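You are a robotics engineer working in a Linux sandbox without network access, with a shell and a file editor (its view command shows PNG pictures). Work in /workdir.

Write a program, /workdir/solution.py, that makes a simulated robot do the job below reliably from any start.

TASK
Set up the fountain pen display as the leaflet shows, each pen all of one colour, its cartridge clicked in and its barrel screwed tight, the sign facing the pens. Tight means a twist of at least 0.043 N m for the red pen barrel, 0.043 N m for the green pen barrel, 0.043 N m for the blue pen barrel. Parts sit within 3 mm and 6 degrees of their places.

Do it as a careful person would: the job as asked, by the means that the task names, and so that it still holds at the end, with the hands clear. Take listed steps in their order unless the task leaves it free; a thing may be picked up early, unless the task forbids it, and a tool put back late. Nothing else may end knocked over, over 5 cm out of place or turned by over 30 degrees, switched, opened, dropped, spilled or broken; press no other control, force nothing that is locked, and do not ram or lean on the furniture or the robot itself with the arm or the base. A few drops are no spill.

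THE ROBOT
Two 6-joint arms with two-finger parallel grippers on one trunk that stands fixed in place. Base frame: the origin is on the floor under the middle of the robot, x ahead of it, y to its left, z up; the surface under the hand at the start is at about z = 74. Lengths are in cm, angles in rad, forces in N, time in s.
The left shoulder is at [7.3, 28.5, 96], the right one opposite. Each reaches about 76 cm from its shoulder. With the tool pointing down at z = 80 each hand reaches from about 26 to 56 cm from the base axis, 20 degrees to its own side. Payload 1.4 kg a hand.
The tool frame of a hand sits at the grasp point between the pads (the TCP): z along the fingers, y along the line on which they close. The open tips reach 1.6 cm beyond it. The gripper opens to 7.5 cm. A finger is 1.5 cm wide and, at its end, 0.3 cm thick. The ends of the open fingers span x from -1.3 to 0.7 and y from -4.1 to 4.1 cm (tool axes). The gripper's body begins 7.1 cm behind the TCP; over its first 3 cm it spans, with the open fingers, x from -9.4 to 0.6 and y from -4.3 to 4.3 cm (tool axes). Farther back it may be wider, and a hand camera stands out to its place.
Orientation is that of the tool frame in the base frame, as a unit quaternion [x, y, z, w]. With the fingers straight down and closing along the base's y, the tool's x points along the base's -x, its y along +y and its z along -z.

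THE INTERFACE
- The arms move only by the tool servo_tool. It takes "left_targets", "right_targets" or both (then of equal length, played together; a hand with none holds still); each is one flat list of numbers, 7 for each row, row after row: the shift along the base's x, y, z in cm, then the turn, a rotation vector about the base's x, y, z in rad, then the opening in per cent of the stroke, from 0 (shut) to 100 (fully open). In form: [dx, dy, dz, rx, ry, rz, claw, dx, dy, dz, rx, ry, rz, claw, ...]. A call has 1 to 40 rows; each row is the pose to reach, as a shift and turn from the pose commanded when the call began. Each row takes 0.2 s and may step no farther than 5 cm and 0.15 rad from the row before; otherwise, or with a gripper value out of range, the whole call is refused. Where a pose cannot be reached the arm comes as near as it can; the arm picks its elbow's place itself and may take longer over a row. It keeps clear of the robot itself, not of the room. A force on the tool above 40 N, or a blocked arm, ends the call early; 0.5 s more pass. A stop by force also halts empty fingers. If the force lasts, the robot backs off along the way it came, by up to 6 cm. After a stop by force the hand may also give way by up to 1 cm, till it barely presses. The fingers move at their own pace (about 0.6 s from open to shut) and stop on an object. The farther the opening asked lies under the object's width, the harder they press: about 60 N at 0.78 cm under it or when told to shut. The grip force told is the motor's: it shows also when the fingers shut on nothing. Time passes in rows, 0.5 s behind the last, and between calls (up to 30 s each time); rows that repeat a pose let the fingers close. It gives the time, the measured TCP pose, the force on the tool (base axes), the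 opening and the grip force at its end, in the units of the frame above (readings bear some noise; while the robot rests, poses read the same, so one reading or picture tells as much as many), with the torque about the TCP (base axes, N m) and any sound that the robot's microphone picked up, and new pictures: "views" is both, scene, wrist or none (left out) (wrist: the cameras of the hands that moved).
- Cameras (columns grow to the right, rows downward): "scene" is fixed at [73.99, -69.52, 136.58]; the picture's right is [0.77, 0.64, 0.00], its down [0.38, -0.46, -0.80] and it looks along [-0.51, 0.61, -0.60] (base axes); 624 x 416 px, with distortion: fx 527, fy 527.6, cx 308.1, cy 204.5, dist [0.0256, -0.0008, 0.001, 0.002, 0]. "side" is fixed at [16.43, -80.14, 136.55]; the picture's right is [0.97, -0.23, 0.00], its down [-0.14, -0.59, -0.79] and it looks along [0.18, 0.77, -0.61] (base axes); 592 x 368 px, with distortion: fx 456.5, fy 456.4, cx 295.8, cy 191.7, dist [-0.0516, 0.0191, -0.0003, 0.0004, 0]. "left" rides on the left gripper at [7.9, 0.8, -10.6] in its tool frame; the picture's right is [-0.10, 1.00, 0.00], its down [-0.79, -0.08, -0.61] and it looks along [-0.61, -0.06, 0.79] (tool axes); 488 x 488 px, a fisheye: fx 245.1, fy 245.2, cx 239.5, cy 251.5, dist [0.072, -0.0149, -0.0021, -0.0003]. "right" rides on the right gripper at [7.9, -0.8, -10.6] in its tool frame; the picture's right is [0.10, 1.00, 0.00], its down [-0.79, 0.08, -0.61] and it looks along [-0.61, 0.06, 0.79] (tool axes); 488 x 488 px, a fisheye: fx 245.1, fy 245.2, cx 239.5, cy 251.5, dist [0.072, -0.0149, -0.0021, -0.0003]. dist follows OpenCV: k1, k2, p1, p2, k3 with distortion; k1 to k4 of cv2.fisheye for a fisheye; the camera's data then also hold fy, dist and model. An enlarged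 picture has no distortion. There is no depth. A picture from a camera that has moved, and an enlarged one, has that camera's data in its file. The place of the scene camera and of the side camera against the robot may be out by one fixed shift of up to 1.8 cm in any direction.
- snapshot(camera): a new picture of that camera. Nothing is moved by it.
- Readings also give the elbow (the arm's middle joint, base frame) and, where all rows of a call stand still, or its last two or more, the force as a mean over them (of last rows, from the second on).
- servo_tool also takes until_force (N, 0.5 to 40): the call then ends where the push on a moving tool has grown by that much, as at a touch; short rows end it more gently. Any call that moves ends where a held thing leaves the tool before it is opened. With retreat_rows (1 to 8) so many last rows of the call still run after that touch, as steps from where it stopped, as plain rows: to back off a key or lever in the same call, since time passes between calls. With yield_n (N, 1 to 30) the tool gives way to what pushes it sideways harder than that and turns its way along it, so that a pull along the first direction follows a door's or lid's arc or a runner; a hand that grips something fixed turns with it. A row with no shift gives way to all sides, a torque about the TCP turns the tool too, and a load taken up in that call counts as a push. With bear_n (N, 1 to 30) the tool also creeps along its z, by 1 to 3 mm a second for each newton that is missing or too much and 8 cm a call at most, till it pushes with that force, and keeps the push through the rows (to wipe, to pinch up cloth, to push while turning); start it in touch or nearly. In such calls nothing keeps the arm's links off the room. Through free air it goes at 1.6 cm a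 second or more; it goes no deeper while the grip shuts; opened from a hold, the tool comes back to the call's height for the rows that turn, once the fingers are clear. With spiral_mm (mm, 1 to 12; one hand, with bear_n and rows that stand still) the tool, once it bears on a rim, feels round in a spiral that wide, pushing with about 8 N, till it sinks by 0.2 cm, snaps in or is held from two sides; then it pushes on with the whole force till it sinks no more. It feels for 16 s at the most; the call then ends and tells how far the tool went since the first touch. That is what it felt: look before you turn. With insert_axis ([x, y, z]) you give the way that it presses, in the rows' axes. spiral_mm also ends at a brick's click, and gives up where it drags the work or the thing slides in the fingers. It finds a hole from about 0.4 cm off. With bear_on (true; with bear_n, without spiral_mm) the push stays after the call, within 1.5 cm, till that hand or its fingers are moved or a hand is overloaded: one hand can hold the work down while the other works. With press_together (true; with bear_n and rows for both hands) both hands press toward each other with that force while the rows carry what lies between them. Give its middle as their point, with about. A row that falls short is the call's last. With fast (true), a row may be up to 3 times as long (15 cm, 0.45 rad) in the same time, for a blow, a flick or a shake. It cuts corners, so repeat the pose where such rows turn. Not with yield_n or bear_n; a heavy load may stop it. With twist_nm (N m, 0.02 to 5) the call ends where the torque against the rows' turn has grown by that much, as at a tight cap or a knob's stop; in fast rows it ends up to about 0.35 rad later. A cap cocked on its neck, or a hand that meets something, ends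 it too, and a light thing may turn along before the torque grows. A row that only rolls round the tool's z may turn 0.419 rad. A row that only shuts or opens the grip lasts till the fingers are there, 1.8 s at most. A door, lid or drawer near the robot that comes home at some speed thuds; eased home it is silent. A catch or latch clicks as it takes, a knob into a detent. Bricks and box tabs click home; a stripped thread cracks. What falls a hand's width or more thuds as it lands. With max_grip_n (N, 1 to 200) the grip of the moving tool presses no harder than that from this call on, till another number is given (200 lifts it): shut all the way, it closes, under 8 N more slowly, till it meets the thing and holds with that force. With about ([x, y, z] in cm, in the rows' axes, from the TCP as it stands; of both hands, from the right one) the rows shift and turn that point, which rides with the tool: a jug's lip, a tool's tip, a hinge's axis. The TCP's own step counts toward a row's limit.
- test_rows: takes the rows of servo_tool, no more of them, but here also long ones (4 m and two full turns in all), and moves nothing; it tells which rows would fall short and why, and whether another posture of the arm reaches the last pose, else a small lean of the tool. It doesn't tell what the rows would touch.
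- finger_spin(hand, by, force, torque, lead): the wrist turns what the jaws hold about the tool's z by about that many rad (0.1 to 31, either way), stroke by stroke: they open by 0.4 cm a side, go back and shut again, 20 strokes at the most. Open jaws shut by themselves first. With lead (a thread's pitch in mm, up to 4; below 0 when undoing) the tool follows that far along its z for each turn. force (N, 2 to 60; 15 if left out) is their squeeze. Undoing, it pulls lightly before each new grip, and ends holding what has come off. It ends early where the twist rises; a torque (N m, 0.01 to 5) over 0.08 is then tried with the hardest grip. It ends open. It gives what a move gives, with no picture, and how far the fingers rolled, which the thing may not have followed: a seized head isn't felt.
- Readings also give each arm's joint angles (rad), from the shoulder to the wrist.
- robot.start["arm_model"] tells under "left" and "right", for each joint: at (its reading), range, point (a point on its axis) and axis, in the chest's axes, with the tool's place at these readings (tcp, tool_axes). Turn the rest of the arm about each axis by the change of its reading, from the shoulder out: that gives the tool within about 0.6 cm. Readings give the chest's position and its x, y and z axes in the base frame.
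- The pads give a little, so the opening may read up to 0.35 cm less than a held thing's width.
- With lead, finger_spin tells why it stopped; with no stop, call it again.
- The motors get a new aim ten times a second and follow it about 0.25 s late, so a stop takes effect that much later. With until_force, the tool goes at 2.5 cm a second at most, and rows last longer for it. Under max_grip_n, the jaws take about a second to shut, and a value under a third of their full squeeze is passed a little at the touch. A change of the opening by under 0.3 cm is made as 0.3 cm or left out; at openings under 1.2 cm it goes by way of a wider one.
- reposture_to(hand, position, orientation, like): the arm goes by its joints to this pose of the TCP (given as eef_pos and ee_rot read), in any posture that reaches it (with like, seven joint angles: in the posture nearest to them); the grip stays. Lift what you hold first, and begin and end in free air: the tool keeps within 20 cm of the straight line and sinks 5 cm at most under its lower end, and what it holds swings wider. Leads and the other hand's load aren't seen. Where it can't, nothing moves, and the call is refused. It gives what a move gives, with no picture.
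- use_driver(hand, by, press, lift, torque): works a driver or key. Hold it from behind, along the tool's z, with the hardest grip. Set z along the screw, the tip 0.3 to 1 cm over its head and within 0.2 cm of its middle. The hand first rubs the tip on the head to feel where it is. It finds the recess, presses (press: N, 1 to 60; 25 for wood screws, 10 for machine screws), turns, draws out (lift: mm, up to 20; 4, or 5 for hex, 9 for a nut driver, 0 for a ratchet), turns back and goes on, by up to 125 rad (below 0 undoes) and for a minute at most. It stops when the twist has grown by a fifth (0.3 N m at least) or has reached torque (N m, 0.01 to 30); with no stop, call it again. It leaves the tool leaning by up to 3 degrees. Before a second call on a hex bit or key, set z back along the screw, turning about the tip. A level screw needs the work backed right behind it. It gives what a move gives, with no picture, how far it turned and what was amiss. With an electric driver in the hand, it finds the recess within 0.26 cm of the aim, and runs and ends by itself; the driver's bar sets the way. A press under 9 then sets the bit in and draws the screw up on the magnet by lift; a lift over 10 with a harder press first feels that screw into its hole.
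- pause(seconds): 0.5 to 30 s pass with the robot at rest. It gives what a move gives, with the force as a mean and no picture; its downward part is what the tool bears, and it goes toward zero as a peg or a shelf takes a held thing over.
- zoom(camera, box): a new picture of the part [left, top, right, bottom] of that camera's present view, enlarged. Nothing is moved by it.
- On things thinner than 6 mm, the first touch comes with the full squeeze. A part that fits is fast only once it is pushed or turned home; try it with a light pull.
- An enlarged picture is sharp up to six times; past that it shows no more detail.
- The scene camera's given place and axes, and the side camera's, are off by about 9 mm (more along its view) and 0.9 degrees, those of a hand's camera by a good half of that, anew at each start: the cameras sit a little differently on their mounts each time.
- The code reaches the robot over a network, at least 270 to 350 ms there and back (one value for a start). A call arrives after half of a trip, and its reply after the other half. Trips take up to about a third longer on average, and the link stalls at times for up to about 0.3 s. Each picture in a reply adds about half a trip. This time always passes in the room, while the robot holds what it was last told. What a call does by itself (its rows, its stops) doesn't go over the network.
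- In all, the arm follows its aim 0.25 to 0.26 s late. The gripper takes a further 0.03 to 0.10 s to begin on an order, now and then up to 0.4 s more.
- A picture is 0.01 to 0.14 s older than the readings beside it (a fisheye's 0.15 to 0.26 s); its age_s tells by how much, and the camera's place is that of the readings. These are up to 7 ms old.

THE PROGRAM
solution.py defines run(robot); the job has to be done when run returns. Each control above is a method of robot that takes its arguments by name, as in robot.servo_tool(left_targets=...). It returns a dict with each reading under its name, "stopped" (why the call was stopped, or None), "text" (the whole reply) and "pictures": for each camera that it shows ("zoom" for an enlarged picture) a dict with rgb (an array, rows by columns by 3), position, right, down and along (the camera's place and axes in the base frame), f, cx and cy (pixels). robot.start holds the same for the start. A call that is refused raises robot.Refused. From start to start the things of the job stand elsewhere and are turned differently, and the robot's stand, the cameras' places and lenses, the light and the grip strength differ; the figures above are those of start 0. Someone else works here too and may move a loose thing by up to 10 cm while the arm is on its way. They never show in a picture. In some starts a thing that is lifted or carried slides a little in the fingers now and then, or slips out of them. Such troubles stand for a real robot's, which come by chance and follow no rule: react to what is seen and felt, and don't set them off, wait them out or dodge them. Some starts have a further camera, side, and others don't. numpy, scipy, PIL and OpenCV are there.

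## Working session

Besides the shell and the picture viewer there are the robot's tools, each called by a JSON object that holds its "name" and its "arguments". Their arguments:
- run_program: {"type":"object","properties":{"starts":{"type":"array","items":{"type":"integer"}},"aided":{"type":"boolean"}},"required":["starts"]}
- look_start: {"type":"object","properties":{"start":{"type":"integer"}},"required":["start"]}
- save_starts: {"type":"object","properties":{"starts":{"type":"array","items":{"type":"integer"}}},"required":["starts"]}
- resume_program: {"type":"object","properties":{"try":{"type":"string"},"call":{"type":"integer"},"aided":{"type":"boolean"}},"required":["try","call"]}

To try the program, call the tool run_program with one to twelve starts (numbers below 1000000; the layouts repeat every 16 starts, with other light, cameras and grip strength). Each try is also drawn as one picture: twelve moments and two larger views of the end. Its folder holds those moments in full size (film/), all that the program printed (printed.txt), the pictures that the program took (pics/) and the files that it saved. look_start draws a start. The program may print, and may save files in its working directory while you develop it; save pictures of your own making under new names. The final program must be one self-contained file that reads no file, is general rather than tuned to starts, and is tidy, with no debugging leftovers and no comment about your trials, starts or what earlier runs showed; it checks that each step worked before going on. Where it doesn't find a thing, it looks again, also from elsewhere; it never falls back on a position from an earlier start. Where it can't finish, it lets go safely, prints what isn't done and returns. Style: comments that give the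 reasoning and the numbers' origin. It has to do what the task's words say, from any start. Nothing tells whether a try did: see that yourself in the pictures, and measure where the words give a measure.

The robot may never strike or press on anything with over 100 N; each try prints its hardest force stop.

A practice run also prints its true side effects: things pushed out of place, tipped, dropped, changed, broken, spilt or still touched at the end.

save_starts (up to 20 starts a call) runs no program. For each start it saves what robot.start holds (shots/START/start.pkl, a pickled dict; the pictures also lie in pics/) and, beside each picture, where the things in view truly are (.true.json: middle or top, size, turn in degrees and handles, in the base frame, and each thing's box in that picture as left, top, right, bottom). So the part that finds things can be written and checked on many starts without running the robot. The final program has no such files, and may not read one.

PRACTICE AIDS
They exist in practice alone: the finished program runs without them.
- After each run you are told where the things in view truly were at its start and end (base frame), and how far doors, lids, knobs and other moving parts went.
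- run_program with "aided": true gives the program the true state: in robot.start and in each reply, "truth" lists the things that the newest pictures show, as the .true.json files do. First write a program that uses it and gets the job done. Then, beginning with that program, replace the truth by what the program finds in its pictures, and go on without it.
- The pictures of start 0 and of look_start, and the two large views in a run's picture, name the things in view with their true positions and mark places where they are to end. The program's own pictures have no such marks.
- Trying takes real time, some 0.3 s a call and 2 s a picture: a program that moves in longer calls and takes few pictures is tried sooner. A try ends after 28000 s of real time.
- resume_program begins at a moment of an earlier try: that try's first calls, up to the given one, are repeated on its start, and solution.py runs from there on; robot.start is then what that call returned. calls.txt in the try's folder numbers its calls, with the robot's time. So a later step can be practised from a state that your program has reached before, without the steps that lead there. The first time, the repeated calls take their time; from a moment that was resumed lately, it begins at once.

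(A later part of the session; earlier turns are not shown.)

```bash
cd /workdir; cat src/50_arm.py src/60_world.py
```

```text
# ----------------------------------------------------------------------------------------------
# The hand's shape, in the tool frame.
# ----------------------------------------------------------------------------------------------

STROKE = 7.5
FRONT, TIP = 0.62, 1.6  # a finger's straight edge (toward the camera) and its end
FINGER_Z = [-5.5, -4.6, -3.3, -1.0, TIP]
FINGER_BACK = [-9.5, -9.5, -5.6, -2.9, -0.5]
FINGER_THICK = [2.45, 2.25, 1.72, 0.77, 0.29]


def finger_balls():
    """Balls (x, y, z, radius) that fill the +y finger of a shut hand."""
    balls, z = [], TIP - 0.15
    while z > -5.5:
        r = np.interp(z, FINGER_Z, FINGER_THICK) / 2
        back, front = np.interp(z, FINGER_Z, FINGER_BACK) + r, FRONT - r
        balls += [(x, r, z, r) for x in np.linspace(back, front, min(6, 2 + int((front - back) / (2.2 * r))))]
        z -= 1.9 * r
    return np.array(balls)


def fill(low, high, size):
    """Balls that cover a box, about `size` apart."""
    span = np.subtract(high, low)
    count = np.ceil(span / size).astype(int)
    cell = span / count
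    return np.array([np.r_[low + cell * (np.array(k) + 0.5), 0.42 * norm(cell)] for k in np.ndindex(*count)])


FINGER = finger_balls()
# Rails, motor, camera and its stick. The radii include 0.4 cm for the doubt in the hand's lean.
BODY = np.vstack([fill((-9.5, -4.4, -9.0), (FRONT, 4.4, -5.5), 3.5), [(-4.4, 0, z, 3.2) for z in (-11, -14, -17)],
                  [(8.9, 0, -11.8, 2.3)], [(x, 0, -11.9, 1.0) for x in (-0.5, 1.5, 3.5, 5.5)]]) + (0, 0, 0, 0.4)
# Balls on the joint frames of the upper arm, the forearm and the wrist with its side motor.
LIMBS = {1: [(0, 0, z, 4.6) for z in (6, 13, 20, 26.4)],
         2: [(-0.24 * z, 0, z, 4.2) for z in (5, 10, 15, 20, 24.5)],
         3: [(-4.0, 0, 3.5, 3.8), (-4.5, 0, 7.4, 3.8)]}


def hand_balls(gap):
    finger = FINGER + (0, gap / 2, 0, 0)
    return np.vstack([finger, finger * (1, -1, 1, 1), BODY])


def hand_hulls(gap):
    """Convex pieces of the hand, as corner lists: what it hides in a picture."""
    rings = [[(x, gap / 2 + y, z) for x in (back, FRONT) for y in (0, thick)]
             for z, back, thick in zip(FINGER_Z, FINGER_BACK, FINGER_THICK)]
    fingers = [np.array(a + b) * (1, side, 1) for a, b in zip(rings, rings[1:]) for side in (-1, 1)]
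    return fingers + [box_corners((-9.5, -4.4, -9), (FRONT, 4.4, -5.5)), box_corners((-7.3, -3, -20), (-1.5, 3, -9))]


def finger_edges(gap):
    """The fingers' outline as the hand's own camera sees it: they are darker than all else."""
    parts = []
    for side in (-1, 1):
        def at(x, y, z):
            return np.array([x, side * (gap / 2 + y), z])
        outer = [at(FRONT, 0.28, 1.44), at(FRONT, 0.72, -1.0), at(FRONT, 1.9, -3.98)]
        inner = [at(0.5, 0, 1.62), at(-0.45, 0, 1.62), at(-2.64, 0, -1.24)]
        parts += [line_edge(a, b, side * EY, LIGHTER, 0.2) for a, b in zip(outer, outer[1:])]
        parts += [line_edge(a, b, -side * EY, LIGHTER, 0.25) for a, b in zip(inner, inner[1:])]
        parts.append(line_edge(at(FRONT, 0.08, TIP), at(FRONT, 0.25, TIP), EZ, LIGHTER, 0.05))
    return np.vstack(parts)


# ----------------------------------------------------------------------------------------------
# An arm: moving it exactly in spite of soft joints, and knowing where its hand truly is.
# ----------------------------------------------------------------------------------------------


class Trouble(Exception):
    """A step did not go as planned; the job looks again and tries anew."""


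class Arm:
    # Measured on the joints: stiffness (N m / rad), the lag by sliding friction, and the play
    # between motor and link (rad).
    STIFFNESS = np.array([80, 80, 80, 10, 10, 10.0])
    FRICTION = np.array([4, 8, 5, 5, 6, 5]) * 1e-3
    PLAY = np.array([3, 0.5, 2.5, 2.5, 2, 0.5]) * 1e-3
    # What the readings miss beyond a fixed offset drifts with the posture, by about this much.
    DRIFT = np.array([2, 3, 3, 4, 3, 3]) * 1e-3

    def __init__(self, robot, side, belief):
        self.robot, self.name, self.belief = robot, side, belief
        self.chain = Chain(robot.start, side)
        self.lens = View(robot.start["pictures"][side])
        self.q = (np.array(robot.start["arm_model"][side]["at"])[Chain.JOINTS] - self.chain.zero) * self.chain.sign
        self.told_mount = inv(self.chain.fk(self.q)) @ self.lens.told
        self.offset = belief.add(np.zeros(6), variances(*[3.5 * DEG] * 6))
        self.drift = belief.add(np.zeros(6), variances(*self.DRIFT))
        self.mount = belief.add(self.told_mount, variances(0.4, 0.4, 0.4, 0.007, 0.007, 0.007))
        self.aim, self.sag, self.heading, self.slack = self.q.copy(), np.zeros(6), np.zeros(6), np.zeros(6)
        self.gap = self.opening = STROKE
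        self.held, self.reply = None, robot.start

    # Where it is.

    def error(self):
        return self.offset.value + self.drift.value

    def angles(self):
        return self.q + self.slack + self.error()

    def pose(self):
        return self.chain.fk(self.angles())

    def camera(self):
        return self.pose() @ self.mount.value

    def nodes(self):
        return [self.offset, self.drift]

    def camera_nodes(self):
        return self.nodes() + [self.mount]

    def solve(self, T):
        """The links' true angles for tool poses, and the room left to the motors' limits."""
        return self.chain.ik(T, self.error())

    def balls(self, angles, gap, load=None):
        """The centres and radii of the balls that fill the hand with its load, then the limbs."""
        frames = self.chain.frames(angles)
        groups = [(frames[6], hand_balls(gap) if load is None else np.vstack([load, hand_balls(gap)]))]
        groups += [(frames[k], np.array(LIMBS[k])) for k in (3, 2, 1)]
        return (np.concatenate([apply(T, b[:, :3]) for T, b in groups], axis=-2),
                np.concatenate([b[:, 3] for _, b in groups]))

    def hulls(self):
        centres, radii = self.balls(self.angles(), self.gap)
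        cube = box_corners((-0.8,) * 3, (0.8,) * 3)
        count = 5 + sum(map(len, LIMBS.values()))
        return ([apply(self.pose(), corners) for corners in hand_hulls(self.gap)],
                [c + r * cube for c, r in zip(centres[-count:], radii[-count:])])

    def read(self, reply):
        """The joint readings are noisy but the tool's place is not, so that place corrects them."""
        q = (np.array(reply[self.name + "_joint angles"])[Chain.JOINTS] - self.chain.zero) * self.chain.sign
        place = self.chain.fk(q)[:3, 3]
        J = self.chain.jacobian(q, place)[:3]
        self.q = q + J.T @ np.linalg.solve(J @ J.T + 25 * np.eye(3), reply[self.name + "_eef_pos"] - place)
        self.gap, self.reply = reply[self.name + "_finger_gap"], reply

    def note_picture(self, view):
        self.q = self.chain.ik(view.told @ inv(self.told_mount))[0]

    # Moving it.

    def send(self, aims, **options):
        """Play the motors' aims, one a row."""
        for first in range(0, len(aims), 40):
            chunk = np.array(aims[first:first + 40])
            start, rows = self.chain.fk(self.aim), []
            for T in self.chain.fk(chunk):
                rows += [*(T[:3, 3] - start[:3, 3]), *rotvec(T[:3, :3] @ start[:3, :3].T), 100 * self.opening / STROKE]
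            before = self.q
            self.read(self.robot.servo_tool(**{self.name + "_targets": [float(v) for v in rows]}, **options))
            self.aim = chunk[-1]
            self.age(np.abs(self.q - before).max())
            if self.reply["stopped"] or "short by" in self.reply["text"]:
                self.aim = self.q + self.sag
                raise Trouble(f"the {self.name} arm did not get there: {self.reply['stopped'] or 'no room'}")

    def age(self, moved):
        keep = math.exp(-moved / 0.8 - (0.02 if moved > 0.003 else 0.001))
        self.drift.value = self.drift.value * keep
        self.belief.loosen(self.drift, variances(*self.DRIFT) * (1 - keep ** 2), keep)
        if self.held is not None:
            self.belief.loosen(self.held.node, variances(0.005, 0.002, 0.005, 0.0005, 0.001, 0.0005))

    def follow(self, path, push=0.0, free=True):
        """Take the links along a path of true angles, one point a row.

        Each motor is aimed ahead by its friction and play. `push` is a further aim (for each row
        or for all) that makes the hand press. Only a free move tells how the arm sags.
        """
        last, aims = self.angles(), []
        push = np.broadcast_to(push, (len(path), 6))
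        for angles, extra in zip(path, push):
            step = angles - last
            self.heading = np.where(np.abs(step) > 4e-4, np.sign(step), self.heading)
            self.slack = np.where(np.abs(step) > 4e-4, -self.heading * self.PLAY, self.slack)
            aims.append(angles - self.error() - self.slack + self.heading * self.FRICTION + self.sag + extra)
            last = angles
        travelled = np.abs(np.diff(np.vstack([self.angles(), path]), axis=0)).sum(axis=0)
        self.send(self.spaced(aims))
        if free:
            self.sag += np.where(travelled > 0.012, 0.7 * np.clip(last - self.angles(), -0.03, 0.03), 0)

    def spaced(self, aims):
        """Put in rows wherever a step would pass the servo's limit of 5 cm and 0.15 rad."""
        out = [self.aim]
        for aim in aims:
            step, last = np.abs(gap_between(self.chain.fk(out[-1]), self.chain.fk(aim))), out[-1]
            n = 1 + int(max(norm(step[:3]) / 4.2, norm(step[3:]) / 0.125))
            out += [last + (aim - last) * k / n for k in range(1, n + 1)]
        return out[1:]

    def sweep(self, a, b):
        """A path by the joints that starts and ends gently, so that the servo cuts no corner."""
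        length = np.linalg.norm(np.diff(self.chain.fk(np.linspace(a, b, 8))[:, :3, 3], axis=0), axis=1).sum()
        n = 2 + int(max(length / 2.8, np.abs(b - a).max() / 0.1))
        part = np.arange(1, n + 1) / n
        return a + np.outer(0.5 * part + 0.25 * (1 - np.cos(math.pi * part)), b - a)

    def line(self, goal, start=None, step=0.6):
        """A straight path of the tool, `step` cm a row."""
        start = self.pose() if start is None else start
        way = gap_between(start, goal)
        n = 1 + int(max(norm(way[:3]), 12 * norm(way[3:])) / step)
        path, room = self.solve(np.array([nudge(start, way * k / n) for k in range(1, n + 1)]))
        if room.min() < -0.05:
            raise Trouble(f"the {self.name} arm cannot reach along its way")
        return path

    def move(self, goal, step=0.6, free=True):
        self.follow(self.line(goal, step=step), free=free)

    def come_down(self, goal, back):
        """Arrive at a pose from `back` (a shift) before it, with every joint sliding as it stops.

        A joint that has stuck jumps by some millimetres at the hand when it breaks loose, but
        one that slides stops within half a millimetre of where it did before. So a joint that
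        would hardly move on the way in is first drawn back a little.
        """
        start = shift(*back) @ goal
        path = self.line(goal, start, 0.4)
        first = self.solve(start)[0]
        way = path[-1] - first
        swerve = np.where(way < -0.003, 1, -1) * np.maximum(0.014 - np.abs(way), 0)
        fade = np.clip(1 - np.arange(1, len(path) + 1) / max(1, len(path) - 1), 0, 1)
        lead = self.line(start, step=0.9)
        lead[-1] += swerve
        self.follow(np.vstack([lead, lead[-1:], path + np.outer(fade, swerve)]))

    def bend_for(self, force, point, angles=None):
        """The further aim with which the springy joints press with a force at a point."""
        J = self.chain.jacobian(self.angles() if angles is None else angles, point)
        return J[:3].T @ force / 100 / self.STIFFNESS

    def grip(self, opening, force=200):
        self.opening = float(np.clip(opening, 0, STROKE))
        self.send([self.aim] * (2 if opening > 0 else 4), max_grip_n=force)


# ----------------------------------------------------------------------------------------------
# The world as the robot believes it to be, and looking at it.
# ----------------------------------------------------------------------------------------------


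class FixedCamera:
    def __init__(self, robot, name, belief):
        self.name, self.lens = name, View(robot.start["pictures"][name])
        self.mount = belief.add(self.lens.told, variances(0.9, 0.9, 1.2, 0.014, 0.014, 0.014))

    def camera(self):
        return self.mount.value

    def camera_nodes(self):
        return [self.mount]


class World:
    AREA = (14, 84, -62, 62)  # the part of the table that the arms can get at: x and y, from and to

    def __init__(self, robot):
        self.robot, self.belief = robot, Belief()
        self.arms = [Arm(robot, side, self.belief) for side in ("left", "right")]
        self.fixed = [FixedCamera(robot, name, self.belief) for name in ("scene", "side")
                      if name in robot.start["pictures"]]
        self.stand, self.leaflet = Stand("stand"), Leaflet("leaflet")
        self.nib_holder, self.barrel_holder = NibHolder("nib holder"), BarrelHolder("barrel holder")
        self.sign, self.bottle = Sign("sign"), Bottle("bottle")
        self.nibs, self.cartridges, self.barrels = ({c: kind(c) for c in COLOURS} for kind in (Nib, Cartridge, Barrel))
        self.things = [self.stand, self.nib_holder, self.barrel_holder, self.leaflet, self.sign, self.bottle,
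                       *self.nibs.values(), *self.cartridges.values(), *self.barrels.values()]
        for thing in self.things:
            thing.node = self.belief.add(HERE, np.eye(6))
        self.table_colour = {}
        for eye in self.arms + self.fixed:
            self.prepare(eye, eye.lens)
            self.table_colour[eye] = self.sample_table(eye, eye.lens)

    def other(self, arm):
        return self.arms[1 - self.arms.index(arm)]

    def known(self, but=()):
        return [thing for thing in self.things if thing.known and thing not in but]

    def put(self, thing, parent, T, spread):
        """Take a thing to be at T in its parent's frame, whatever was believed before."""
        thing.parent, thing.known = parent, True
        self.belief.reset(thing.node, T, spread)

    def attach(self, thing, parent):
        """From now on a thing moves with this parent (None for the table)."""
        if parent is None:
            self.belief.restate(thing.node, thing.pose, thing.nodes())
        else:
            self.belief.restate(thing.node, lambda: inv(parent.pose()) @ thing.pose(), thing.nodes() + parent.nodes())
        thing.parent = parent

    def sample_table(self, eye, view):
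        """The table's colour in a camera: the median of what is greenish where the table must be."""
        grid = np.array([(x, y, TABLE) for x in range(30, 64, 2) for y in range(-44, 45, 2)])
        uv = view.pixels(apply(inv(eye.camera()), grid))
        rgb = view.sample(uv[view.shows(uv)])
        greenish = rgb[(rgb[:, 1] > 1.12 * rgb[:, 0]) & (rgb[:, 1] > rgb[:, 2])]
        return np.median(greenish if len(greenish) > 20 else rgb, axis=0)

    def prepare(self, eye, view):
        """Mark what the robot hides in a picture."""
        into = inv(eye.camera())
        for arm in self.arms:
            hand, limbs = arm.hulls()
            doubt = math.sqrt(np.trace(self.belief.predict(
                lambda: inv(eye.camera()) @ arm.pose(), eye.camera_nodes() + arm.nodes())[1][:3, :3]))
            view.hide([apply(into, corners) for corners in hand], 0.05 + min(doubt, 1.0))
            if arm is not eye:
                view.hide([apply(into, corners) for corners in limbs], min(doubt, 1.0))

    def picture(self, eye, points=None, margin=1.0):
        """A new picture, enlarged to show these points if any are given."""
        if points is None:
            view = View(self.robot.snapshot(camera=eye.name)["pictures"][eye.name])
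        else:
            P, size = apply(inv(eye.camera()), points), eye.lens.size
            uv = np.clip(eye.lens.pixels(P), 0, size)
            span = np.ptp(uv, axis=0) + 2 * margin * eye.lens.f / np.linalg.norm(P, axis=1).mean()
            half = size * np.clip((span / size).max(), 1 / 6, 0.7) / 2
            middle = np.clip((uv.min(axis=0) + uv.max(axis=0)) / 2, half, size - half)
            box = [int(v) for v in np.r_[middle - half, middle + half]]
            view = View(self.robot.zoom(camera=eye.name, box=box)["pictures"]["zoom"])
        if eye in self.arms:
            eye.note_picture(view)
        self.prepare(eye, view)
        return view

    def cover(self, thing, T):
        """A test of which points of a thing at T the other things hide."""
        boxes = [(inv(T) @ B, low, high) for other in self.known([thing]) for B, low, high in other.placed_boxes()
                 if other is not thing.parent or isinstance(thing, (Rod, Sign, Bottle))]
        return (lambda points, eye: Boxes(boxes).hide(points, eye, 0.04)) if boxes else None

    def fit(self, eye, view, thing, guess=None, extra=0.0, reach_cm=None):
        """Fit a thing where it is expected, with `extra` doubt in case it has moved."""
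        T, spread = self.belief.predict(lambda: inv(eye.camera()) @ thing.pose(), eye.camera_nodes() + thing.nodes())
        return fit_outline(view, thing.outline, T, spread + Belief.FLOOR + extra, guess, reach_cm,
                           self.cover(thing, thing.pose()))

    def learn(self, eye, thing, fit):
        self.belief.update(lambda: inv(eye.camera()) @ thing.pose(), eye.camera_nodes() + thing.nodes(), fit)

    def observe(self, eye, view, thing, least=0.55):
        """Learn from a picture where a thing is. True if it is seen, False if it should show and
        does not, None if too little of it could show."""
        fit = self.fit(eye, view, thing)
        if fit.seen < 14:
            return None
        if fit.agree < least:
            return False
        self.learn(eye, thing, fit)
        return True

    def see_fingers(self, arm, view):
        """The fingers in the hand's own picture tell how its camera is mounted."""
        def read():
            return inv(arm.mount.value)
        T, spread = self.belief.predict(read, [arm.mount])
        hidden, view.hidden = view.hidden, np.zeros_like(view.hidden)
        edges = finger_edges(arm.gap)
        fit = fit_outline(view, lambda eye: edges, T, spread + Belief.FLOOR)
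        view.hidden = hidden
        if fit.agree > 0.6:
            self.belief.update(read, [arm.mount], fit)
        return fit

    def from_above(self, eye, view, height, grain):
        """A grid over the table at some height, and the shade that the picture shows at each point."""
        x0, x1, y0, y1 = self.AREA
        x, y = np.meshgrid(np.arange(x0, x1, grain), np.arange(y0, y1, grain))
        uv = view.pixels(apply(inv(eye.camera()), np.stack([x, y, np.full(x.shape, TABLE + height)], -1)))
        return x, y, view.shades(uv, self.table_colour[eye])

    def candidates(self, eye, view, thing, count):
        """The likeliest places and turns of a thing on the table, from its patches."""
        hidden, view.hidden = view.hidden, view.hidden.copy()
        view.hide([apply(inv(eye.camera()) @ T, box_corners(low, high)) for other in self.known([thing])
                   for T, low, high in other.placed_boxes()], 0.1)
        x, y, shades = self.from_above(eye, view, thing.plane, thing.grain)
        view.hidden = hidden
        # The table top is convex: what lies outside the hull of its colour is floor and room.
        green = cv2.erode((shades == SHADES.index("table")).astype(np.uint8), np.ones((5, 5)))
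        _, labels, stats, _ = cv2.connectedComponentsWithStats(green)
        if len(stats) < 2:
            return []
        large = 1 + np.flatnonzero(stats[1:, 4] > 0.08 * stats[1:, 4].max())
        top = cv2.fillConvexPoly(np.zeros_like(green), cv2.convexHull(cv2.findNonZero(
            np.isin(labels, large).astype(np.uint8))), 1)
        unseen = (shades == SHADES.index("unseen")) | (cv2.dilate(top, np.ones((5, 5))) == 0)
        layers = {shade: np.where(unseen, 0.7 if shade == "table" else 0.2, shades == SHADES.index(shade))
                  .astype(np.float32) for shade, _, _ in thing.patches}
        size = math.ceil(1.2 * np.abs([area for _, _, area in thing.patches]).max() / thing.grain) + 3
        u, v = np.meshgrid(*[np.arange(-size, size + 1) * thing.grain] * 2)
        best, best_yaw = np.full(x.shape, -9, np.float32), np.zeros(x.shape)
        for yaw in thing.yaws:
            a, b = u * math.cos(yaw) + v * math.sin(yaw), v * math.cos(yaw) - u * math.sin(yaw)
            kernels = dict.fromkeys(layers, 0.0)
            for shade, weight, (a0, a1, b0, b1) in thing.patches:
                inside = (a >= a0) & (a <= a1) & (b >= b0) & (b <= b1)
                kernels[shade] = kernels[shade] + weight * inside / inside.sum()
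            score = sum(cv2.filter2D(layers[shade], -1, kernel.astype(np.float32)) for shade, kernel in kernels.items())
            best_yaw[score > best] = yaw
            best = np.maximum(best, score)
        found = []
        while len(found) < count and best.max() > 0.33:
            k = np.unravel_index(best.argmax(), best.shape)
            found.append((x[k], y[k], best_yaw[k], float(best[k])))
            best[np.hypot(x - x[k], y - y[k]) < 0.45 * size * thing.grain] = -9
        return found

    def marked(self, eye, view, thing, T):
        """The share of a thing's visible marks that have their shade, when it is at T in the camera's frame."""
        if not thing.marks:
            return 1.0
        shades = view.shades(view.pixels(apply(T, [point for point, _ in thing.marks])), self.table_colour[eye])
        hits = [SHADES[k] in allowed for k, (_, allowed) in zip(shades, thing.marks) if SHADES[k] != "unseen"]
        return float(np.mean(hits)) if hits else 0.0

    def search(self, eye, view, thing, least):
        """Look for a thing anywhere on the table. Its best fit, or None."""
        camera = self.belief.predict(eye.camera, eye.camera_nodes())[1]
        into, places, best = inv(eye.camera()), self.candidates(eye, view, thing, 3), Fit(HERE)
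        # The patches place a thing only roughly, so the fit starts from several sides of that.
        for k in range(7):
            aside = (0, 0) if k == 0 else thing.reach * np.array([math.cos(2.1 * k + k // 4), math.sin(2.1 * k + k // 4)])
            for (x, y, yaw, score), turned in itertools.product(places, thing.turns):
                if k and score < 0.6 * places[0][3]:
                    continue
                T = thing.resting(x + aside[0], y + aside[1], yaw + turned)
                carry = np.kron(np.eye(2), (into @ T)[:3, :3].T)
                carry[:3, 3:] = carry[:3, :3] @ np.cross((into @ T)[:3, 3], np.eye(3))
                spread = thing.doubt(T, 2.0, 0.2) + carry @ camera @ carry.T + Belief.FLOOR
                fit = fit_outline(view, thing.outline, into @ T, spread, None, thing.reach, self.cover(thing, T))
                if fit.agree > least and fit.score > best.score and self.marked(eye, view, thing, fit.T) >= 0.5:
                    best = fit
            if best.agree > 0.9:
                break
        return best if best.count > 20 else None

    def locate(self, eye, view, thing, least=0.6):
        """Search for a thing and take it to be where it is found."""
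        fit = self.search(eye, view, thing, least)
        if fit is None:
            return False
        read, nodes = lambda: inv(eye.camera()) @ thing.pose(), eye.camera_nodes() + thing.nodes()
        if not thing.known or thing.parent is not None or self.belief.surprise(read, nodes, fit) > 6:
            T = thing.settled(eye.camera() @ fit.T)
            self.put(thing, None, T, thing.doubt(T, 10, 0.5))
        self.learn(eye, thing, fit)
        return True
```

```bash
cd /workdir; cat src/70_plan.py; cat dev/lib.py dev/draw.py; cat /tmp/t.py; cat solution.py
```

```text
# ----------------------------------------------------------------------------------------------
# Planning: which poses are free, and how to get from one to another.
# ----------------------------------------------------------------------------------------------

DOWN = pose(np.diag([-1.0, 1, -1]))
# The table, and the robot's own deck and post, as boxes.
FURNITURE = [(HERE, (5, -90, 60), (110, 90, TABLE)), (HERE, (-20, -45, 70), (13, 45, 91)),
             (HERE, (-6, -5, 90), (7, 5, 150))]
UPPER_ARM = len(LIMBS[1])
ALL_LIMBS = sum(map(len, LIMBS.values()))


def aimed(heading, tilt):
    """Tool orientations with the fingers tilted from straight down toward a heading.

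    The camera lies on the side away from the heading, so a positive tilt lowers it.
    """
    return spin(2, heading) @ spin(1, -np.asarray(tilt)) @ DOWN


def grid(*values):
    return [axis.ravel() for axis in np.meshgrid(*values, indexing="ij")]


def placed(R, points):
    T = R.copy()
    T[..., :3, 3] = points
    return T


def ball_gaps(a, a_radii, b, b_radii):
    """The least gap between two sets of balls, or between stacks of such sets."""
    a, b = (np.asarray(p - (40, 0, 90), np.float32) for p in (a, b))
    square = (a * a).sum(-1)[..., :, None] + (b * b).sum(-1)[..., None, :] - 2 * a @ np.swapaxes(b, -1, -2)
    return (np.sqrt(np.maximum(square, 0)) - np.float32(a_radii[:, None] + b_radii)).min(axis=(-1, -2))


def load_balls(thing, T):
    """Balls that fill a thing held at T in the tool frame."""
    balls = np.vstack([fill(low, high, max(1.3, np.subtract(high, low).min() / 2.1)) for _, low, high in thing.boxes])
    return np.c_[apply(T, balls[:, :3]), balls[:, 3]]


class Planner:
    def __init__(self, world):
        self.world, self.random = world, np.random.default_rng(0)

    def obstacles(self, ignore=()):
        held = [arm.held for arm in self.world.arms]
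        return Boxes(FURNITURE + [box for thing in self.world.known([*ignore, *held]) for box in thing.placed_boxes()])

    def load(self, arm):
        return None if arm.held is None else load_balls(arm.held, arm.held.node.value)

    def clearance(self, arm, angles, gap, boxes, load=None, alone=False):
        """How far the arm stays from the boxes, from itself and from the other arm, for each posture."""
        centres, radii = arm.balls(angles, gap, load)
        room = (boxes.distance(centres[:, :-UPPER_ARM]) - radii[:-UPPER_ARM]).min(axis=1)
        # The camera and what the hand holds can swing against the arm's own long links.
        own = ball_gaps(centres[:, :-ALL_LIMBS - 7], radii[:-ALL_LIMBS - 7], centres[:, -UPPER_ARM - 2:], radii[-UPPER_ARM - 2:])
        own = np.minimum(own, ball_gaps(centres[:, -ALL_LIMBS - 5:-ALL_LIMBS - 4], radii[-ALL_LIMBS - 5:-ALL_LIMBS - 4],
                                        centres[:, -ALL_LIMBS + 2:], radii[-ALL_LIMBS + 2:]))
        room = np.minimum(room, own + 1.0)
        if not alone:
            other = self.world.other(arm)
            room = np.minimum(room, ball_gaps(centres, radii, *other.balls(other.angles(), other.gap, self.load(other))))
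        return room

    def rate(self, arm, poses, gap, boxes, ways, load=None):
        """For tool poses: the arm's angles, a cost, and infinity where it cannot work.

        The tool must also get to each pose shifted by each of `ways`.
        """
        angles, room = arm.solve(poses)
        clear = np.full(len(poses), -1.0)
        stations = [angles] + [arm.solve(shift(*way) @ poses)[0] for way in ways]
        for way in ways:
            room = np.minimum(room, arm.solve(shift(*way) @ poses)[1] + 0.02)
        ok = room > 0.02
        if ok.any():
            clear[ok] = np.min([self.clearance(arm, q[ok], gap, boxes, load, True) for q in stations], axis=0)
        cost = np.maximum(0.2 - room, 0) * 5 + np.maximum(0.8 - clear, 0) * 1.5
        return angles, np.where(ok & (clear > 0), cost, np.inf)

    def route(self, arm, goal, ignore=()):
        """Postures between which the joints can sweep freely, ending at the goal."""
        boxes, load, start = self.obstacles(ignore), self.load(arm), arm.angles()
        gap = max(arm.gap, arm.opening)
        ends = self.clearance(arm, np.array([start, goal]), gap, boxes, load)
        tips = arm.chain.fk(np.array([start, goal]))
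        stops = [start, goal]
        for T, way in itertools.product(tips, ((0, 0, 4), (0, 0, 9))):
            for back in (0, 4, 9):
                angles, room = arm.solve(shift(*way) @ T @ shift(z=-back))
                stops += [angles] if room > 0 else []
        for margin, extra in ((2.0, 25), (1.2, 90), (0.5, 200)):
            spots = self.random.uniform((24, -45, 86), (52, 45, 106), (8 * extra, 3))
            angles, room = arm.solve(placed(aimed(*self.random.uniform((-2.6, -0.2), (2.6, 0.9), (8 * extra, 2)).T), spots))
            nodes = np.vstack([stops, angles[room > 0.05][:extra]])
            nodes = np.vstack([nodes[:2], nodes[2:][self.clearance(arm, nodes[2:], gap, boxes, load) > margin]])

            def free(a, b):
                path = np.linspace(a, b, 3 + int(np.abs(b - a) @ (50, 40, 35, 25, 20, 10) / 1.6))
                # Close to its ends a route need be no freer than they are.
                away = np.linalg.norm(arm.chain.fk(path)[:, None, :3, 3] - tips[:, :3, 3], axis=2)
                need = np.minimum(margin, (ends - 0.1 + 0.15 * away).min(axis=1))
                return bool(np.all(self.clearance(arm, path, gap, boxes, load) >= need))

            length = np.abs(nodes[:, None] - nodes) @ (3, 2, 2, 1, 1, 0.6) + 0.3
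            checked = set()
            for _ in range(4 * extra):
                before = dijkstra(length, indices=1, return_predecessors=True)[1]
                if before[0] < 0:
                    break
                way = [0]
                while way[-1] != 1:
                    way.append(before[way[-1]])
                for a, b in zip(way, way[1:]):
                    if (a, b) not in checked and not free(nodes[a], nodes[b]):
                        length[a, b] = length[b, a] = np.inf
                        break
                    checked.add((a, b))
                else:
                    return nodes[way]
        raise Trouble(f"no free way for the {arm.name} arm")

    def viewpoint(self, arm, point, ignore=(), distance=22, unlike=(), lowest=0):
        """Angles from which the hand's camera sees a point, or None.

        The view should be near, steep, and from another side than the directions in `unlike`.
        """
        heading, tilt, far, slant = grid(np.arange(-170, 171, 20) * DEG, np.arange(-15, 61, 15) * DEG,
                                         distance * np.array([1, 1.3, 1.7, 2.2]), (-0.35, 0.05))
        R = aimed(heading, tilt)
        # The point is to lie ahead of the fingertips in the picture, where no part of the hand is.
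        ray = unit(np.c_[slant, np.zeros(len(slant)), np.ones(len(slant))])
        poses = placed(R, point - np.einsum("nij,nj->ni", R[:, :3, :3], arm.mount.value[:3, 3] + far[:, None] * ray))
        angles, room = arm.solve(poses)
        sight = np.einsum("nij,nj->ni", R[:, :3, :3], ray)
        cost = far / distance + 2 * np.maximum(sight[:, 2] + 0.8, 0) + 0.12 * np.abs(angles - arm.angles()).sum(axis=1)
        for direction in unlike:
            cost += 6 * np.maximum(sight @ direction - 0.7, 0)
        boxes, hiding = self.obstacles(), self.obstacles(ignore)
        order = [k for k in np.argsort(cost) if room[k] > 0.03 and poses[k, 2, 3] > lowest and sight[k, 2] < -0.35][:120]
        if order:
            for k, clear in zip(order, self.clearance(arm, angles[order], arm.gap, boxes, self.load(arm))):
                if clear > 2 and not hiding.hide(point[None], point - far[k] * sight[k], 0.2)[0]:
                    return angles[k]
        return None
import glob,json,pickle,sys,os,time
for f in sorted(glob.glob('/workdir/src/[0-8]*.py')): exec(compile(open(f).read(),f,'exec'))
np.set_printoptions(precision=2,suppress=True,linewidth=170)
exec(open('/workdir/dev/draw.py').read())
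def loadpic(f):
    p={k:(np.array(v) if isinstance(v,list) else v) for k,v in json.load(open(f[:-4]+'.json')).items()}
    p['rgb']=cv2.imread(f)[...,::-1].copy(); return p
def truth(s):
    T={}
    for f in glob.glob(f'/workdir/shots/{s%16}/pics/*.true.json'):
        for t in json.load(open(f))['things']: T[t['name']]=t
    return T
class Fake:
    def __init__(s,n): s.start=pickle.load(open(f'/workdir/shots/{n}/start.pkl','rb'))
def draw(view,items,sc=1.0,gamma=0.75,text=None):
    """items: (outline fn, T in camera frame)"""
    im=(255*(view.rgb/255)**gamma).astype(np.uint8)
    im[view.hidden>0]=im[view.hidden>0]*0.85+np.array([22,0,22])
    im=cv2.resize(im,None,fx=sc,fy=sc,interpolation=cv2.INTER_CUBIC if sc>=1 else cv2.INTER_AREA)
    for it in items:
        outline,T=it[:2]; col=it[2] if len(it)>2 else (0,255,255)
        P=apply(T,outline(inv(T)[:3,3])[:,:3]); P=P[P[:,2]>1]
        for u in view.pixels(P):
            x,y=(int(round(x)) for x in np.clip((u+.5)*sc-.5,-99,9999))
            if sc*view.f[0]/np.linalg.norm(T[:3,3])>12: cv2.circle(im,(x,y),1,col,-1)
            elif 0<=x<im.shape[1] and 0<=y<im.shape[0]: im[y,x]=col
    if text:
        for k,l in enumerate(text.split('\n')):
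            cv2.putText(im,l,(3,12+13*k),0,0.42,(0,0,0),3); cv2.putText(im,l,(3,12+13*k),0,0.42,(255,255,0),1)
    return im
def sheet(ims,cols,out='/workdir/dev/a.png'):
    h=max(i.shape[0] for i in ims); w=max(i.shape[1] for i in ims); rows=(len(ims)+cols-1)//cols
    M=np.zeros((rows*h,cols*w,3),np.uint8)
    for k,i in enumerate(ims): M[k//cols*h:k//cols*h+i.shape[0],k%cols*w:k%cols*w+i.shape[1]]=i
    cv2.imwrite(out,M[...,::-1])
exec(open('/workdir/dev/lib.py').read())
NAME={'stand':'wooden pen stand','nib holder':'nib holder','barrel holder':'barrel holder','bottle':'square ink bottle','leaflet':'fountain pen leaflet'}
ims=[]
for s in range(16):
    t0=time.time(); w=World(Fake(s)); tr=truth(s); out=[]
    eye=w.fixed[0]; v=eye.lens
    for th in [w.stand,w.barrel_holder,w.nib_holder,w.leaflet,w.bottle,*w.nibs.values()]:
        f=w.search(eye,v,th,0.5)
        if f is None: out.append(th.name[:4]+' none'); continue
        T=th.settled(eye.camera()@f.T); w.put(th,None,T,th.doubt(T,10,.5)); w.learn(eye,th,f)
        t=tr.get(NAME.get(th.name,th.name)); T=th.pose()
        if t is None: out.append('%s %.2f'%(th.name[:4],f.agree)); continue
        c=th.middle(); yaw=yaw_of(T)/DEG if not isinstance(th,Rod) else np.degrees(np.arctan2(-T[1,2],-T[0,2]))-90
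        if isinstance(th,Rod): c=apply(T,2.9*EZ)
        out.append('%s %.2f(%.0f %.0f %.0f)'%(th.name[:4],f.agree,c[0]-t['centre'][0],c[1]-t['centre'][1],wrap(yaw-t['yaw'],90 if th is w.bottle else 360)))
    for a in w.arms:
        f=w.see_fingers(a,a.lens)
        f=w.search(a,a.lens,w.stand,0.5); out.append('-' if f is None else '%.2f/%d'%(f.agree,f.count))
    print(s,*out,'%.1fs'%(time.time()-t0))
    if s in(0,3,8,12,13,14): ims.append(draw(v,[(th.outline,inv(eye.camera())@th.pose()) for th in w.known()]))
sheet(ims,3)
import itertools
import math

import cv2
import numpy as np
from scipy.spatial.transform import Rotation

# ----------------------------------------------------------------------------------------------
# Geometry. Lengths in cm; a pose is a 4 x 4 matrix that maps a thing's own frame into another.
# ----------------------------------------------------------------------------------------------

EX, EY, EZ = np.eye(3)
DEG = math.pi / 180


def unit(v):
    v = np.asarray(v, float)
    return v / np.maximum(np.linalg.norm(v, axis=-1, keepdims=True), 1e-12)


def norm(v):
    return float(np.linalg.norm(v))


def wrap(angle, period=2 * math.pi):
    return (angle + period / 2) % period - period / 2


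def rot(v):
    return cv2.Rodrigues(np.asarray(v, float))[0]


def rotvec(R):
    return Rotation.from_matrix(R[:3, :3]).as_rotvec()


def pose(R=None, p=(0, 0, 0)):
    T = np.eye(4)
    if R is not None:
        T[:3, :3] = R
    T[:3, 3] = p
    return T


def shift(x=0.0, y=0.0, z=0.0):
    return pose(None, (x, y, z))


def turn(v):
    return pose(rot(v))


def upright(x, y, z, yaw):
    return pose(rot(EZ * yaw), (x, y, z))


def inv(T):
    return pose(T[:3, :3].T, -T[:3, :3].T @ T[:3, 3])


def apply(T, points):
    return np.asarray(points, float) @ T[:3, :3].T + T[:3, 3]


def yaw_of(T):
    return math.atan2(T[1, 0], T[0, 0])


def lean_of(T):
    """Angle between a pose's z and the vertical."""
    return math.acos(np.clip(T[2, 2], -1, 1))


def swing(a, b):
    """The shortest rotation that takes direction a to direction b."""
    axis = np.cross(a, b)
    return rot(unit(axis) * math.atan2(norm(axis), np.dot(a, b)))


def nudge(T, step):
    """T shifted by step[:3] and turned by step[3:], both along its own axes."""
    return T @ pose(rot(step[3:]), step[:3])


def gap_between(A, B):
    """The step that nudges pose A onto pose B."""
    D = inv(A) @ B
    return np.r_[D[:3, 3], rotvec(D)]


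def blend(A, B, part):
    return nudge(A, gap_between(A, B) * part)


def box_corners(low, high):
    return np.array(list(itertools.product(*zip(low, high))), float)



# ----------------------------------------------------------------------------------------------
# Kinematics. Joint angles are (yaw, shoulder, elbow, pitch, side, roll), the same way round for
# both arms. Every function takes one set of angles or poses, or a stack of them.
# ----------------------------------------------------------------------------------------------


def spin(axis, angle):
    """Rotations about the x, y or z axis (0, 1, 2), as poses."""
    T = np.zeros(np.shape(angle) + (4, 4))
    i, j = (axis + 1) % 3, (axis + 2) % 3
    T[..., axis, axis] = T[..., 3, 3] = 1
    T[..., i, i] = T[..., j, j] = np.cos(angle)
    T[..., j, i] = np.sin(angle)
    T[..., i, j] = -T[..., j, i]
    return T


class Chain:
    """One arm's links, measured off the robot's own arm model."""

    JOINTS = [0, 1, 3, 4, 5, 6]  # the model's third joint is a dummy
    AXES = [2, 1, 1, 1, 0, 2]

    def __init__(self, start, side):
        model = start["arm_model"][side]
        at, ends, point, axis = (np.array(model[k], float)[self.JOINTS] for k in ("at", "range", "point", "axis"))
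        self.sign = np.array([axis[0, 2], 1, 1, 1, axis[0, 2], axis[0, 2]])
        self.zero = np.array([0, 0, 0, 0, math.pi / 2, 0])
        self.low, self.high = np.sort((ends.T - self.zero) * self.sign, axis=0)
        q = (at - self.zero) * self.sign
        ahead = np.array([math.cos(q[0]), math.sin(q[0]), 0])
        wrist = point[4] + axis[4] * np.dot(point[5] - point[4], axis[4])
        fore = point[3] - point[2]
        self.base = pose(Rotation.from_matrix(np.array(start["chest axes"]).T).as_matrix(),
                         start["chest position"]) @ shift(*point[0, :2], point[1, 2])
        self.bend = math.atan2(fore @ ahead, fore[2]) - q[1] - q[2]
        self.out, self.upper, self.fore = (point[1] - point[0]) @ ahead, norm(point[2] - point[1]), norm(fore)
        self.neck = norm(wrist - point[3])
        self.tool = np.array(model["tool_axes"]) @ (np.array(model["tcp"]) - wrist)
        self.links = [np.eye(4), shift(x=self.out), shift(z=self.upper),
                      shift(self.fore * math.sin(self.bend), 0, self.fore * math.cos(self.bend)),
                      shift(z=self.neck), np.eye(4)]

    def frames(self, q):
        """The pose of each joint, and last that of the tool."""
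        q, T, out = np.asarray(q, float), self.base, []
        for k, (link, axis) in enumerate(zip(self.links, self.AXES)):
            T = T @ link @ spin(axis, q[..., k])
            out.append(T)
        return out + [T @ shift(*self.tool)]

    def fk(self, q):
        return self.frames(q)[-1]

    def ik(self, T):
        """The angles (elbow up) for tool poses, and their least distance from a limit, in rad."""
        T = inv(self.base) @ T
        wrist = T[..., :3, 3] - T[..., :3, :3] @ self.tool
        yaw = np.arctan2(wrist[..., 1], wrist[..., 0])
        M = spin(2, -yaw) @ T
        side = -np.arcsin(np.clip(M[..., 1, 2], -1, 1))
        pitch = np.arctan2(M[..., 0, 2], M[..., 2, 2]) % (2 * math.pi)
        roll = np.arctan2(M[..., 1, 0], M[..., 1, 1])
        r = np.hypot(wrist[..., 0], wrist[..., 1]) - self.out - self.neck * np.sin(pitch)
        z = wrist[..., 2] - self.neck * np.cos(pitch)
        cosine = (r * r + z * z - self.upper ** 2 - self.fore ** 2) / (2 * self.upper * self.fore)
        fold = np.arccos(np.clip(cosine, -1, 1))
        shoulder = np.arctan2(r, z) - np.arctan2(self.fore * np.sin(fold), self.upper + self.fore * np.cos(fold))
        elbow = fold - self.bend
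        q = np.stack([yaw, shoulder, elbow, pitch - shoulder - elbow, side, roll], -1)
        room = np.minimum(q - self.low, self.high - q).min(axis=-1)
        # A straight elbow is a limit too: near it the arm has no control along its length.
        return q, np.minimum(room, np.where(cosine > 1, 1 - cosine, 0.5 * fold) - 0.12)

    def jacobian(self, q, point):
        """Motion of a point that rides on the tool (cm), and the tool's turn, for each joint."""
        frames = self.frames(q)
        axes = np.array([T[:3, axis] for T, axis in zip(frames, self.AXES)])
        return np.vstack([np.cross(axes, point - np.array([T[:3, 3] for T in frames[:6]])).T, axes.T])

import pickle
np.set_printoptions(precision=2,suppress=True,linewidth=170)
DOWN=pose(np.diag([-1.,1,-1]))
def hand(p,az=0,tilt=0,roll=0):
    return shift(*p)@spin(2,az*DEG)@spin(1,-tilt*DEG)@DOWN@spin(2,roll*DEG)
class X:
    def __init__(s,robot,side):
        s.r=robot;s.side=side;s.c=Chain(robot.start,side);s.take(robot.start);s.aim=s.q.copy();s.open=100.
    def take(s,r):
        s.last=r; s.T=pose(Rotation.from_quat(r[s.side+'_ee_rot']).as_matrix(),r[s.side+'_eef_pos']); s.q=s.c.ik(s.T)[0]
        s.qj=(np.array(r[s.side+'_joint angles'])[s.c.JOINTS]-s.c.zero)*s.c.sign; s.gap=r[s.side+'_finger_gap']
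    def rows(s,Q):
        T0=s.c.fk(s.aim); out=[]
        for q in Q:
            T=s.c.fk(q); out+=list(T[:3,3]-T0[:3,3])+list(rotvec(T[:3,:3]@T0[:3,:3].T))+[s.open]
        return [float(x) for x in out]
    def play(s,Q,**k):
        r=s.r.servo_tool(**{s.side+'_targets':s.rows(Q)},**k); s.aim=np.array(Q[-1]); s.take(r); return r
    def line(s,q,step=0.07):
        n=int(np.ceil(np.abs(q-s.aim).max()/step))+1
        return [s.aim+(q-s.aim)*k/n for k in range(1,n+1)]
    def go(s,q,**k):
        Q=s.line(q)
        for i in range(0,len(Q),40): r=s.play(Q[i:i+40],**k)
        return r
def run(robot):
    L,R=X(robot,'left'),X(robot,'right')
    L.go(L.c.ik(hand((25,35,98),0))[0])
    # repeatability
    T=hand((44,-12,90),20,10); q=R.c.ik(T)[0]
    F=np.array([4,8,5,5,6,5])*1e-3
    log=[]
    for n in (3,6):
      for amp in (25e-3,45e-3):
        s=np.array([1,1,-1,1,1,1]); corr=np.zeros(6)
        for k in range(5):
            a=q-s*amp; R.go(a-s*F)
            R.play([a+(q-a)*j/n+s*F+corr for j in range(1,n+1)])
            e=R.q-q; print(n,amp,k,'e',np.round(e*1e3,1),'p',np.round(10*(R.T[:3,3]-T[:3,3]),1))
            corr-=e*(1 if k==0 else 0.6)
    # straight descents from rest
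    for n in (1,3,8):
      for k in range(2):
        top=R.c.ik(shift(z=3)@T)[0]; s=np.sign(q-top); s[[0,4,5]]=1
        a=np.where(np.abs(q-top)>1e-3,top,q-0.03); R.go(a-s*F)
        R.play([a+(q-a)*j/5+s*F+corr*0 for j in range(1,6)]); T1=R.T.copy(); off=R.aim-R.q
        out=[]
        for d in (0.5,1.0,1.5):
            a=R.aim.copy(); b=R.c.ik(shift(z=-d)@T1)[0]+off
            R.play([a+(b-a)*j/n for j in range(1,n+1)]); out+=list(10*(R.T[:3,3]-T1[:3,3]))
        print('desc',n,np.round(out,1))
    # guard
    R.go(R.c.ik(hand((30,-25,98),0))[0])
    rng=np.random.default_rng(0); res=[]
    for trial in range(3):
        G=[hand((33,0,90),-90,30),hand((33,0,90),-60,45),hand((33,0,92),-60,10,40)][trial]
        qg,m=L.c.ik(G); print('giver room',m); L.go(qg)
        cnt=0
        while cnt<25:
            Tt=hand(G[:3,3]+rng.normal(size=3)*1.5,rng.uniform(20,130),rng.uniform(10,80),rng.uniform(-110,110))
            qt,m=R.c.ik(Tt)
            if m<0.02 or Tt[:3,2]@G[:3,2]>0.75: continue
            cnt+=1
            back=R.c.ik(Tt@shift(z=-10))
            r=robot.test_rows(right_targets=R.rows([qt]))
            res.append((L.q,qt,r['text']))
    pickle.dump(res,open('guard.pkl','wb'))
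```

View /workdir/start0/pics/000_scene.png

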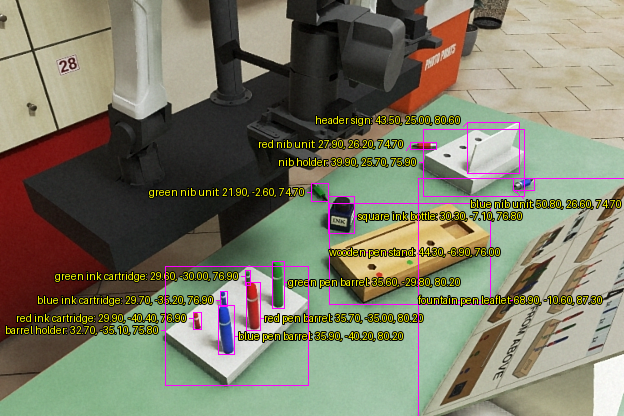

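```bash
cd /workdir; for d in runs/*; do echo $d $(ls $d/pics | grep -c png); done; ls runs/002_start11/pics | head -50; cat shots/0/pics/000_scene.true.json | head -c 3500; cat dev/mont.py dev/zat.py
```

```text
runs/002_start11 13
runs/003_start0 15
runs/004_start11 14
runs/005_start11 7
runs/006_start0 32
runs/006_start16 32
runs/006_start32 32
runs/007_start0 45
runs/008_start0 4
000_left.json
000_left.png
000_right.json
000_right.png
000_scene.json
000_scene.png
000_side.json
000_side.png
001_zoom.json
001_zoom.png
002_zoom.json
002_zoom.png
003_zoom.json
003_zoom.png
004_zoom.json
004_zoom.png
005_zoom.json
005_zoom.png
006_zoom.json
006_zoom.png
007_zoom.json
007_zoom.png
008_zoom.json
008_zoom.png
009_zoom.json
009_zoom.png
{"time_s": 0.0, "things": [{"name": "wooden pen stand", "centre": [44.3, -6.9, 76.0], "size": [25.0, 10.0, 4.0], "yaw": 69.0, "tilt": 0, "foot_top_z": [74.0, 78.0], "box": [329, 203, 490, 304]}, {"name": "red nib unit", "centre": [27.9, 26.2, 74.7], "size": [1.6, 1.6, 5.8], "yaw": 131.0, "tilt": 89, "foot_top_z": [73.9, 75.6], "box": [410, 142, 436, 149]}, {"name": "green nib unit", "centre": [21.9, -2.6, 74.7], "size": [1.6, 1.6, 5.8], "yaw": -111.0, "tilt": 89, "foot_top_z": [73.9, 75.6], "box": [311, 183, 328, 201]}, {"name": "blue nib unit", "centre": [50.8, 26.6, 74.7], "size": [1.6, 1.6, 5.8], "yaw": -18.0, "tilt": 89, "foot_top_z": [73.9, 75.6], "box": [513, 178, 534, 190]}, {"name": "header sign", "centre": [43.5, 25.0, 80.6], "size": [14.0, 0.4, 7.5], "yaw": -101.0, "tilt": 3, "foot_top_z": [76.8, 84.3], "box": [467, 122, 519, 173]}, {"name": "square ink bottle", "centre": [30.3, -7.1, 76.8], "size": [4.0, 4.0, 5.6], "yaw": -156.0, "tilt": 0, "foot_top_z": [74.0, 79.6], "box": [328, 196, 354, 233]}, {"name": "red ink cartridge", "centre":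 [29.9, -40.4, 76.9], "size": [0.7, 0.7, 3.8], "yaw": -88.0, "tilt": 0, "foot_top_z": [75.0, 78.8], "box": [193, 312, 201, 329]}, {"name": "red pen barrel", "centre": [35.7, -35.0, 80.2], "size": [1.6, 1.6, 8.4], "yaw": -88.0, "tilt": 0, "foot_top_z": [76.0, 84.4], "box": [246, 282, 260, 330]}, {"name": "green ink cartridge", "centre": [29.6, -30.0, 76.9], "size": [0.7, 0.7, 3.8], "yaw": -88.0, "tilt": 0, "foot_top_z": [75.0, 78.8], "box": [245, 270, 250, 285]}, {"name": "green pen barrel", "centre": [35.6, -29.8, 80.2], "size": [1.6, 1.6, 8.4], "yaw": -88.0, "tilt": 0, "foot_top_z": [76.0, 84.4], "box": [272, 261, 284, 308]}, {"name": "blue ink cartridge", "centre": [29.7, -35.2, 76.9], "size": [0.7, 0.7, 3.8], "yaw": -88.0, "tilt": 0, "foot_top_z": [75.0, 78.8], "box": [220, 291, 227, 306]}, {"name": "blue pen barrel", "centre": [35.9, -40.2, 80.2], "size": [1.6, 1.6, 8.4], "yaw": -88.0, "tilt": 0, "foot_top_z": [76.0, 84.4], "box": [218, 305, 234, 354]}, {"name": "barrel holder", "centre": [32.7, -35.1, 75.8], "size": [17.0, 12.0, 3.6], "yaw": -88.0, "tilt": 0, "foot_top_z": [74.0, 77.6], "box": [165, 266, 308, 385]}, {"name": "nib holder", "centre": [39.9, 25.7, 75.9], "size": [17.0, 12.0, 3.8], "yaw": -101.0, "tilt": 0, "foot_top_z": [74.0, 77.8], "box": [423, 129, 524, 196]}, {"name": "fountain pen leaflet", "centre": [68.9, -10.6, 87.3], "size": [42.0, 19.3, 26.5], "yaw": -87.0, "tilt": 0, "foot_top_z": [74.0, 100.5], "box": [418, 178, 633, 420]}]}import sys,cv2,numpy as np
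out=sys.argv[1]; cols=int(sys.argv[2]); fs=sys.argv[3:]
sc=1.0
if fs[0].startswith('x'): sc=float(fs[0][1:]); fs=fs[1:]
ims=[cv2.imread(f) for f in fs]
if sc!=1: ims=[cv2.resize(i,None,fx=sc,fy=sc,interpolation=cv2.INTER_AREA if sc<1 else cv2.INTER_CUBIC) for i in ims]
h=max(i.shape[0] for i in ims); w=max(i.shape[1] for i in ims)
rows=(len(ims)+cols-1)//cols
M=np.zeros((rows*h,cols*w,3),np.uint8)
for k,(i,f) in enumerate(zip(ims,fs)):
    cv2.putText(i,f.split('/')[-1][:-4],(3,12),0,0.45,(0,255,255),1)
    M[k//cols*h:k//cols*h+i.shape[0],k%cols*w:k%cols*w+i.shape[1]]=i
cv2.imwrite(out,M)
def zat(robot,a,X,h):
    # zoom on a point with the hand camera
    r=a.last
    pic=dict(robot.start['pictures'][a.side]); p0=np.array(robot.start[a.side+'_eef_pos']); R0=Rot.from_quat(robot.start[a.side+'_ee_rot']).as_matrix()
    D=a.R@R0.T; pic['position']=a.p+D@(pic['position']-p0)
    for k in('right','down','along'): pic[k]=D@pic[k]
    u=proj(pic,np.array(X))[0]
    return zoom(robot,a.side,[u[0]-h,u[1]-h,u[0]+h,u[1]+h])
```

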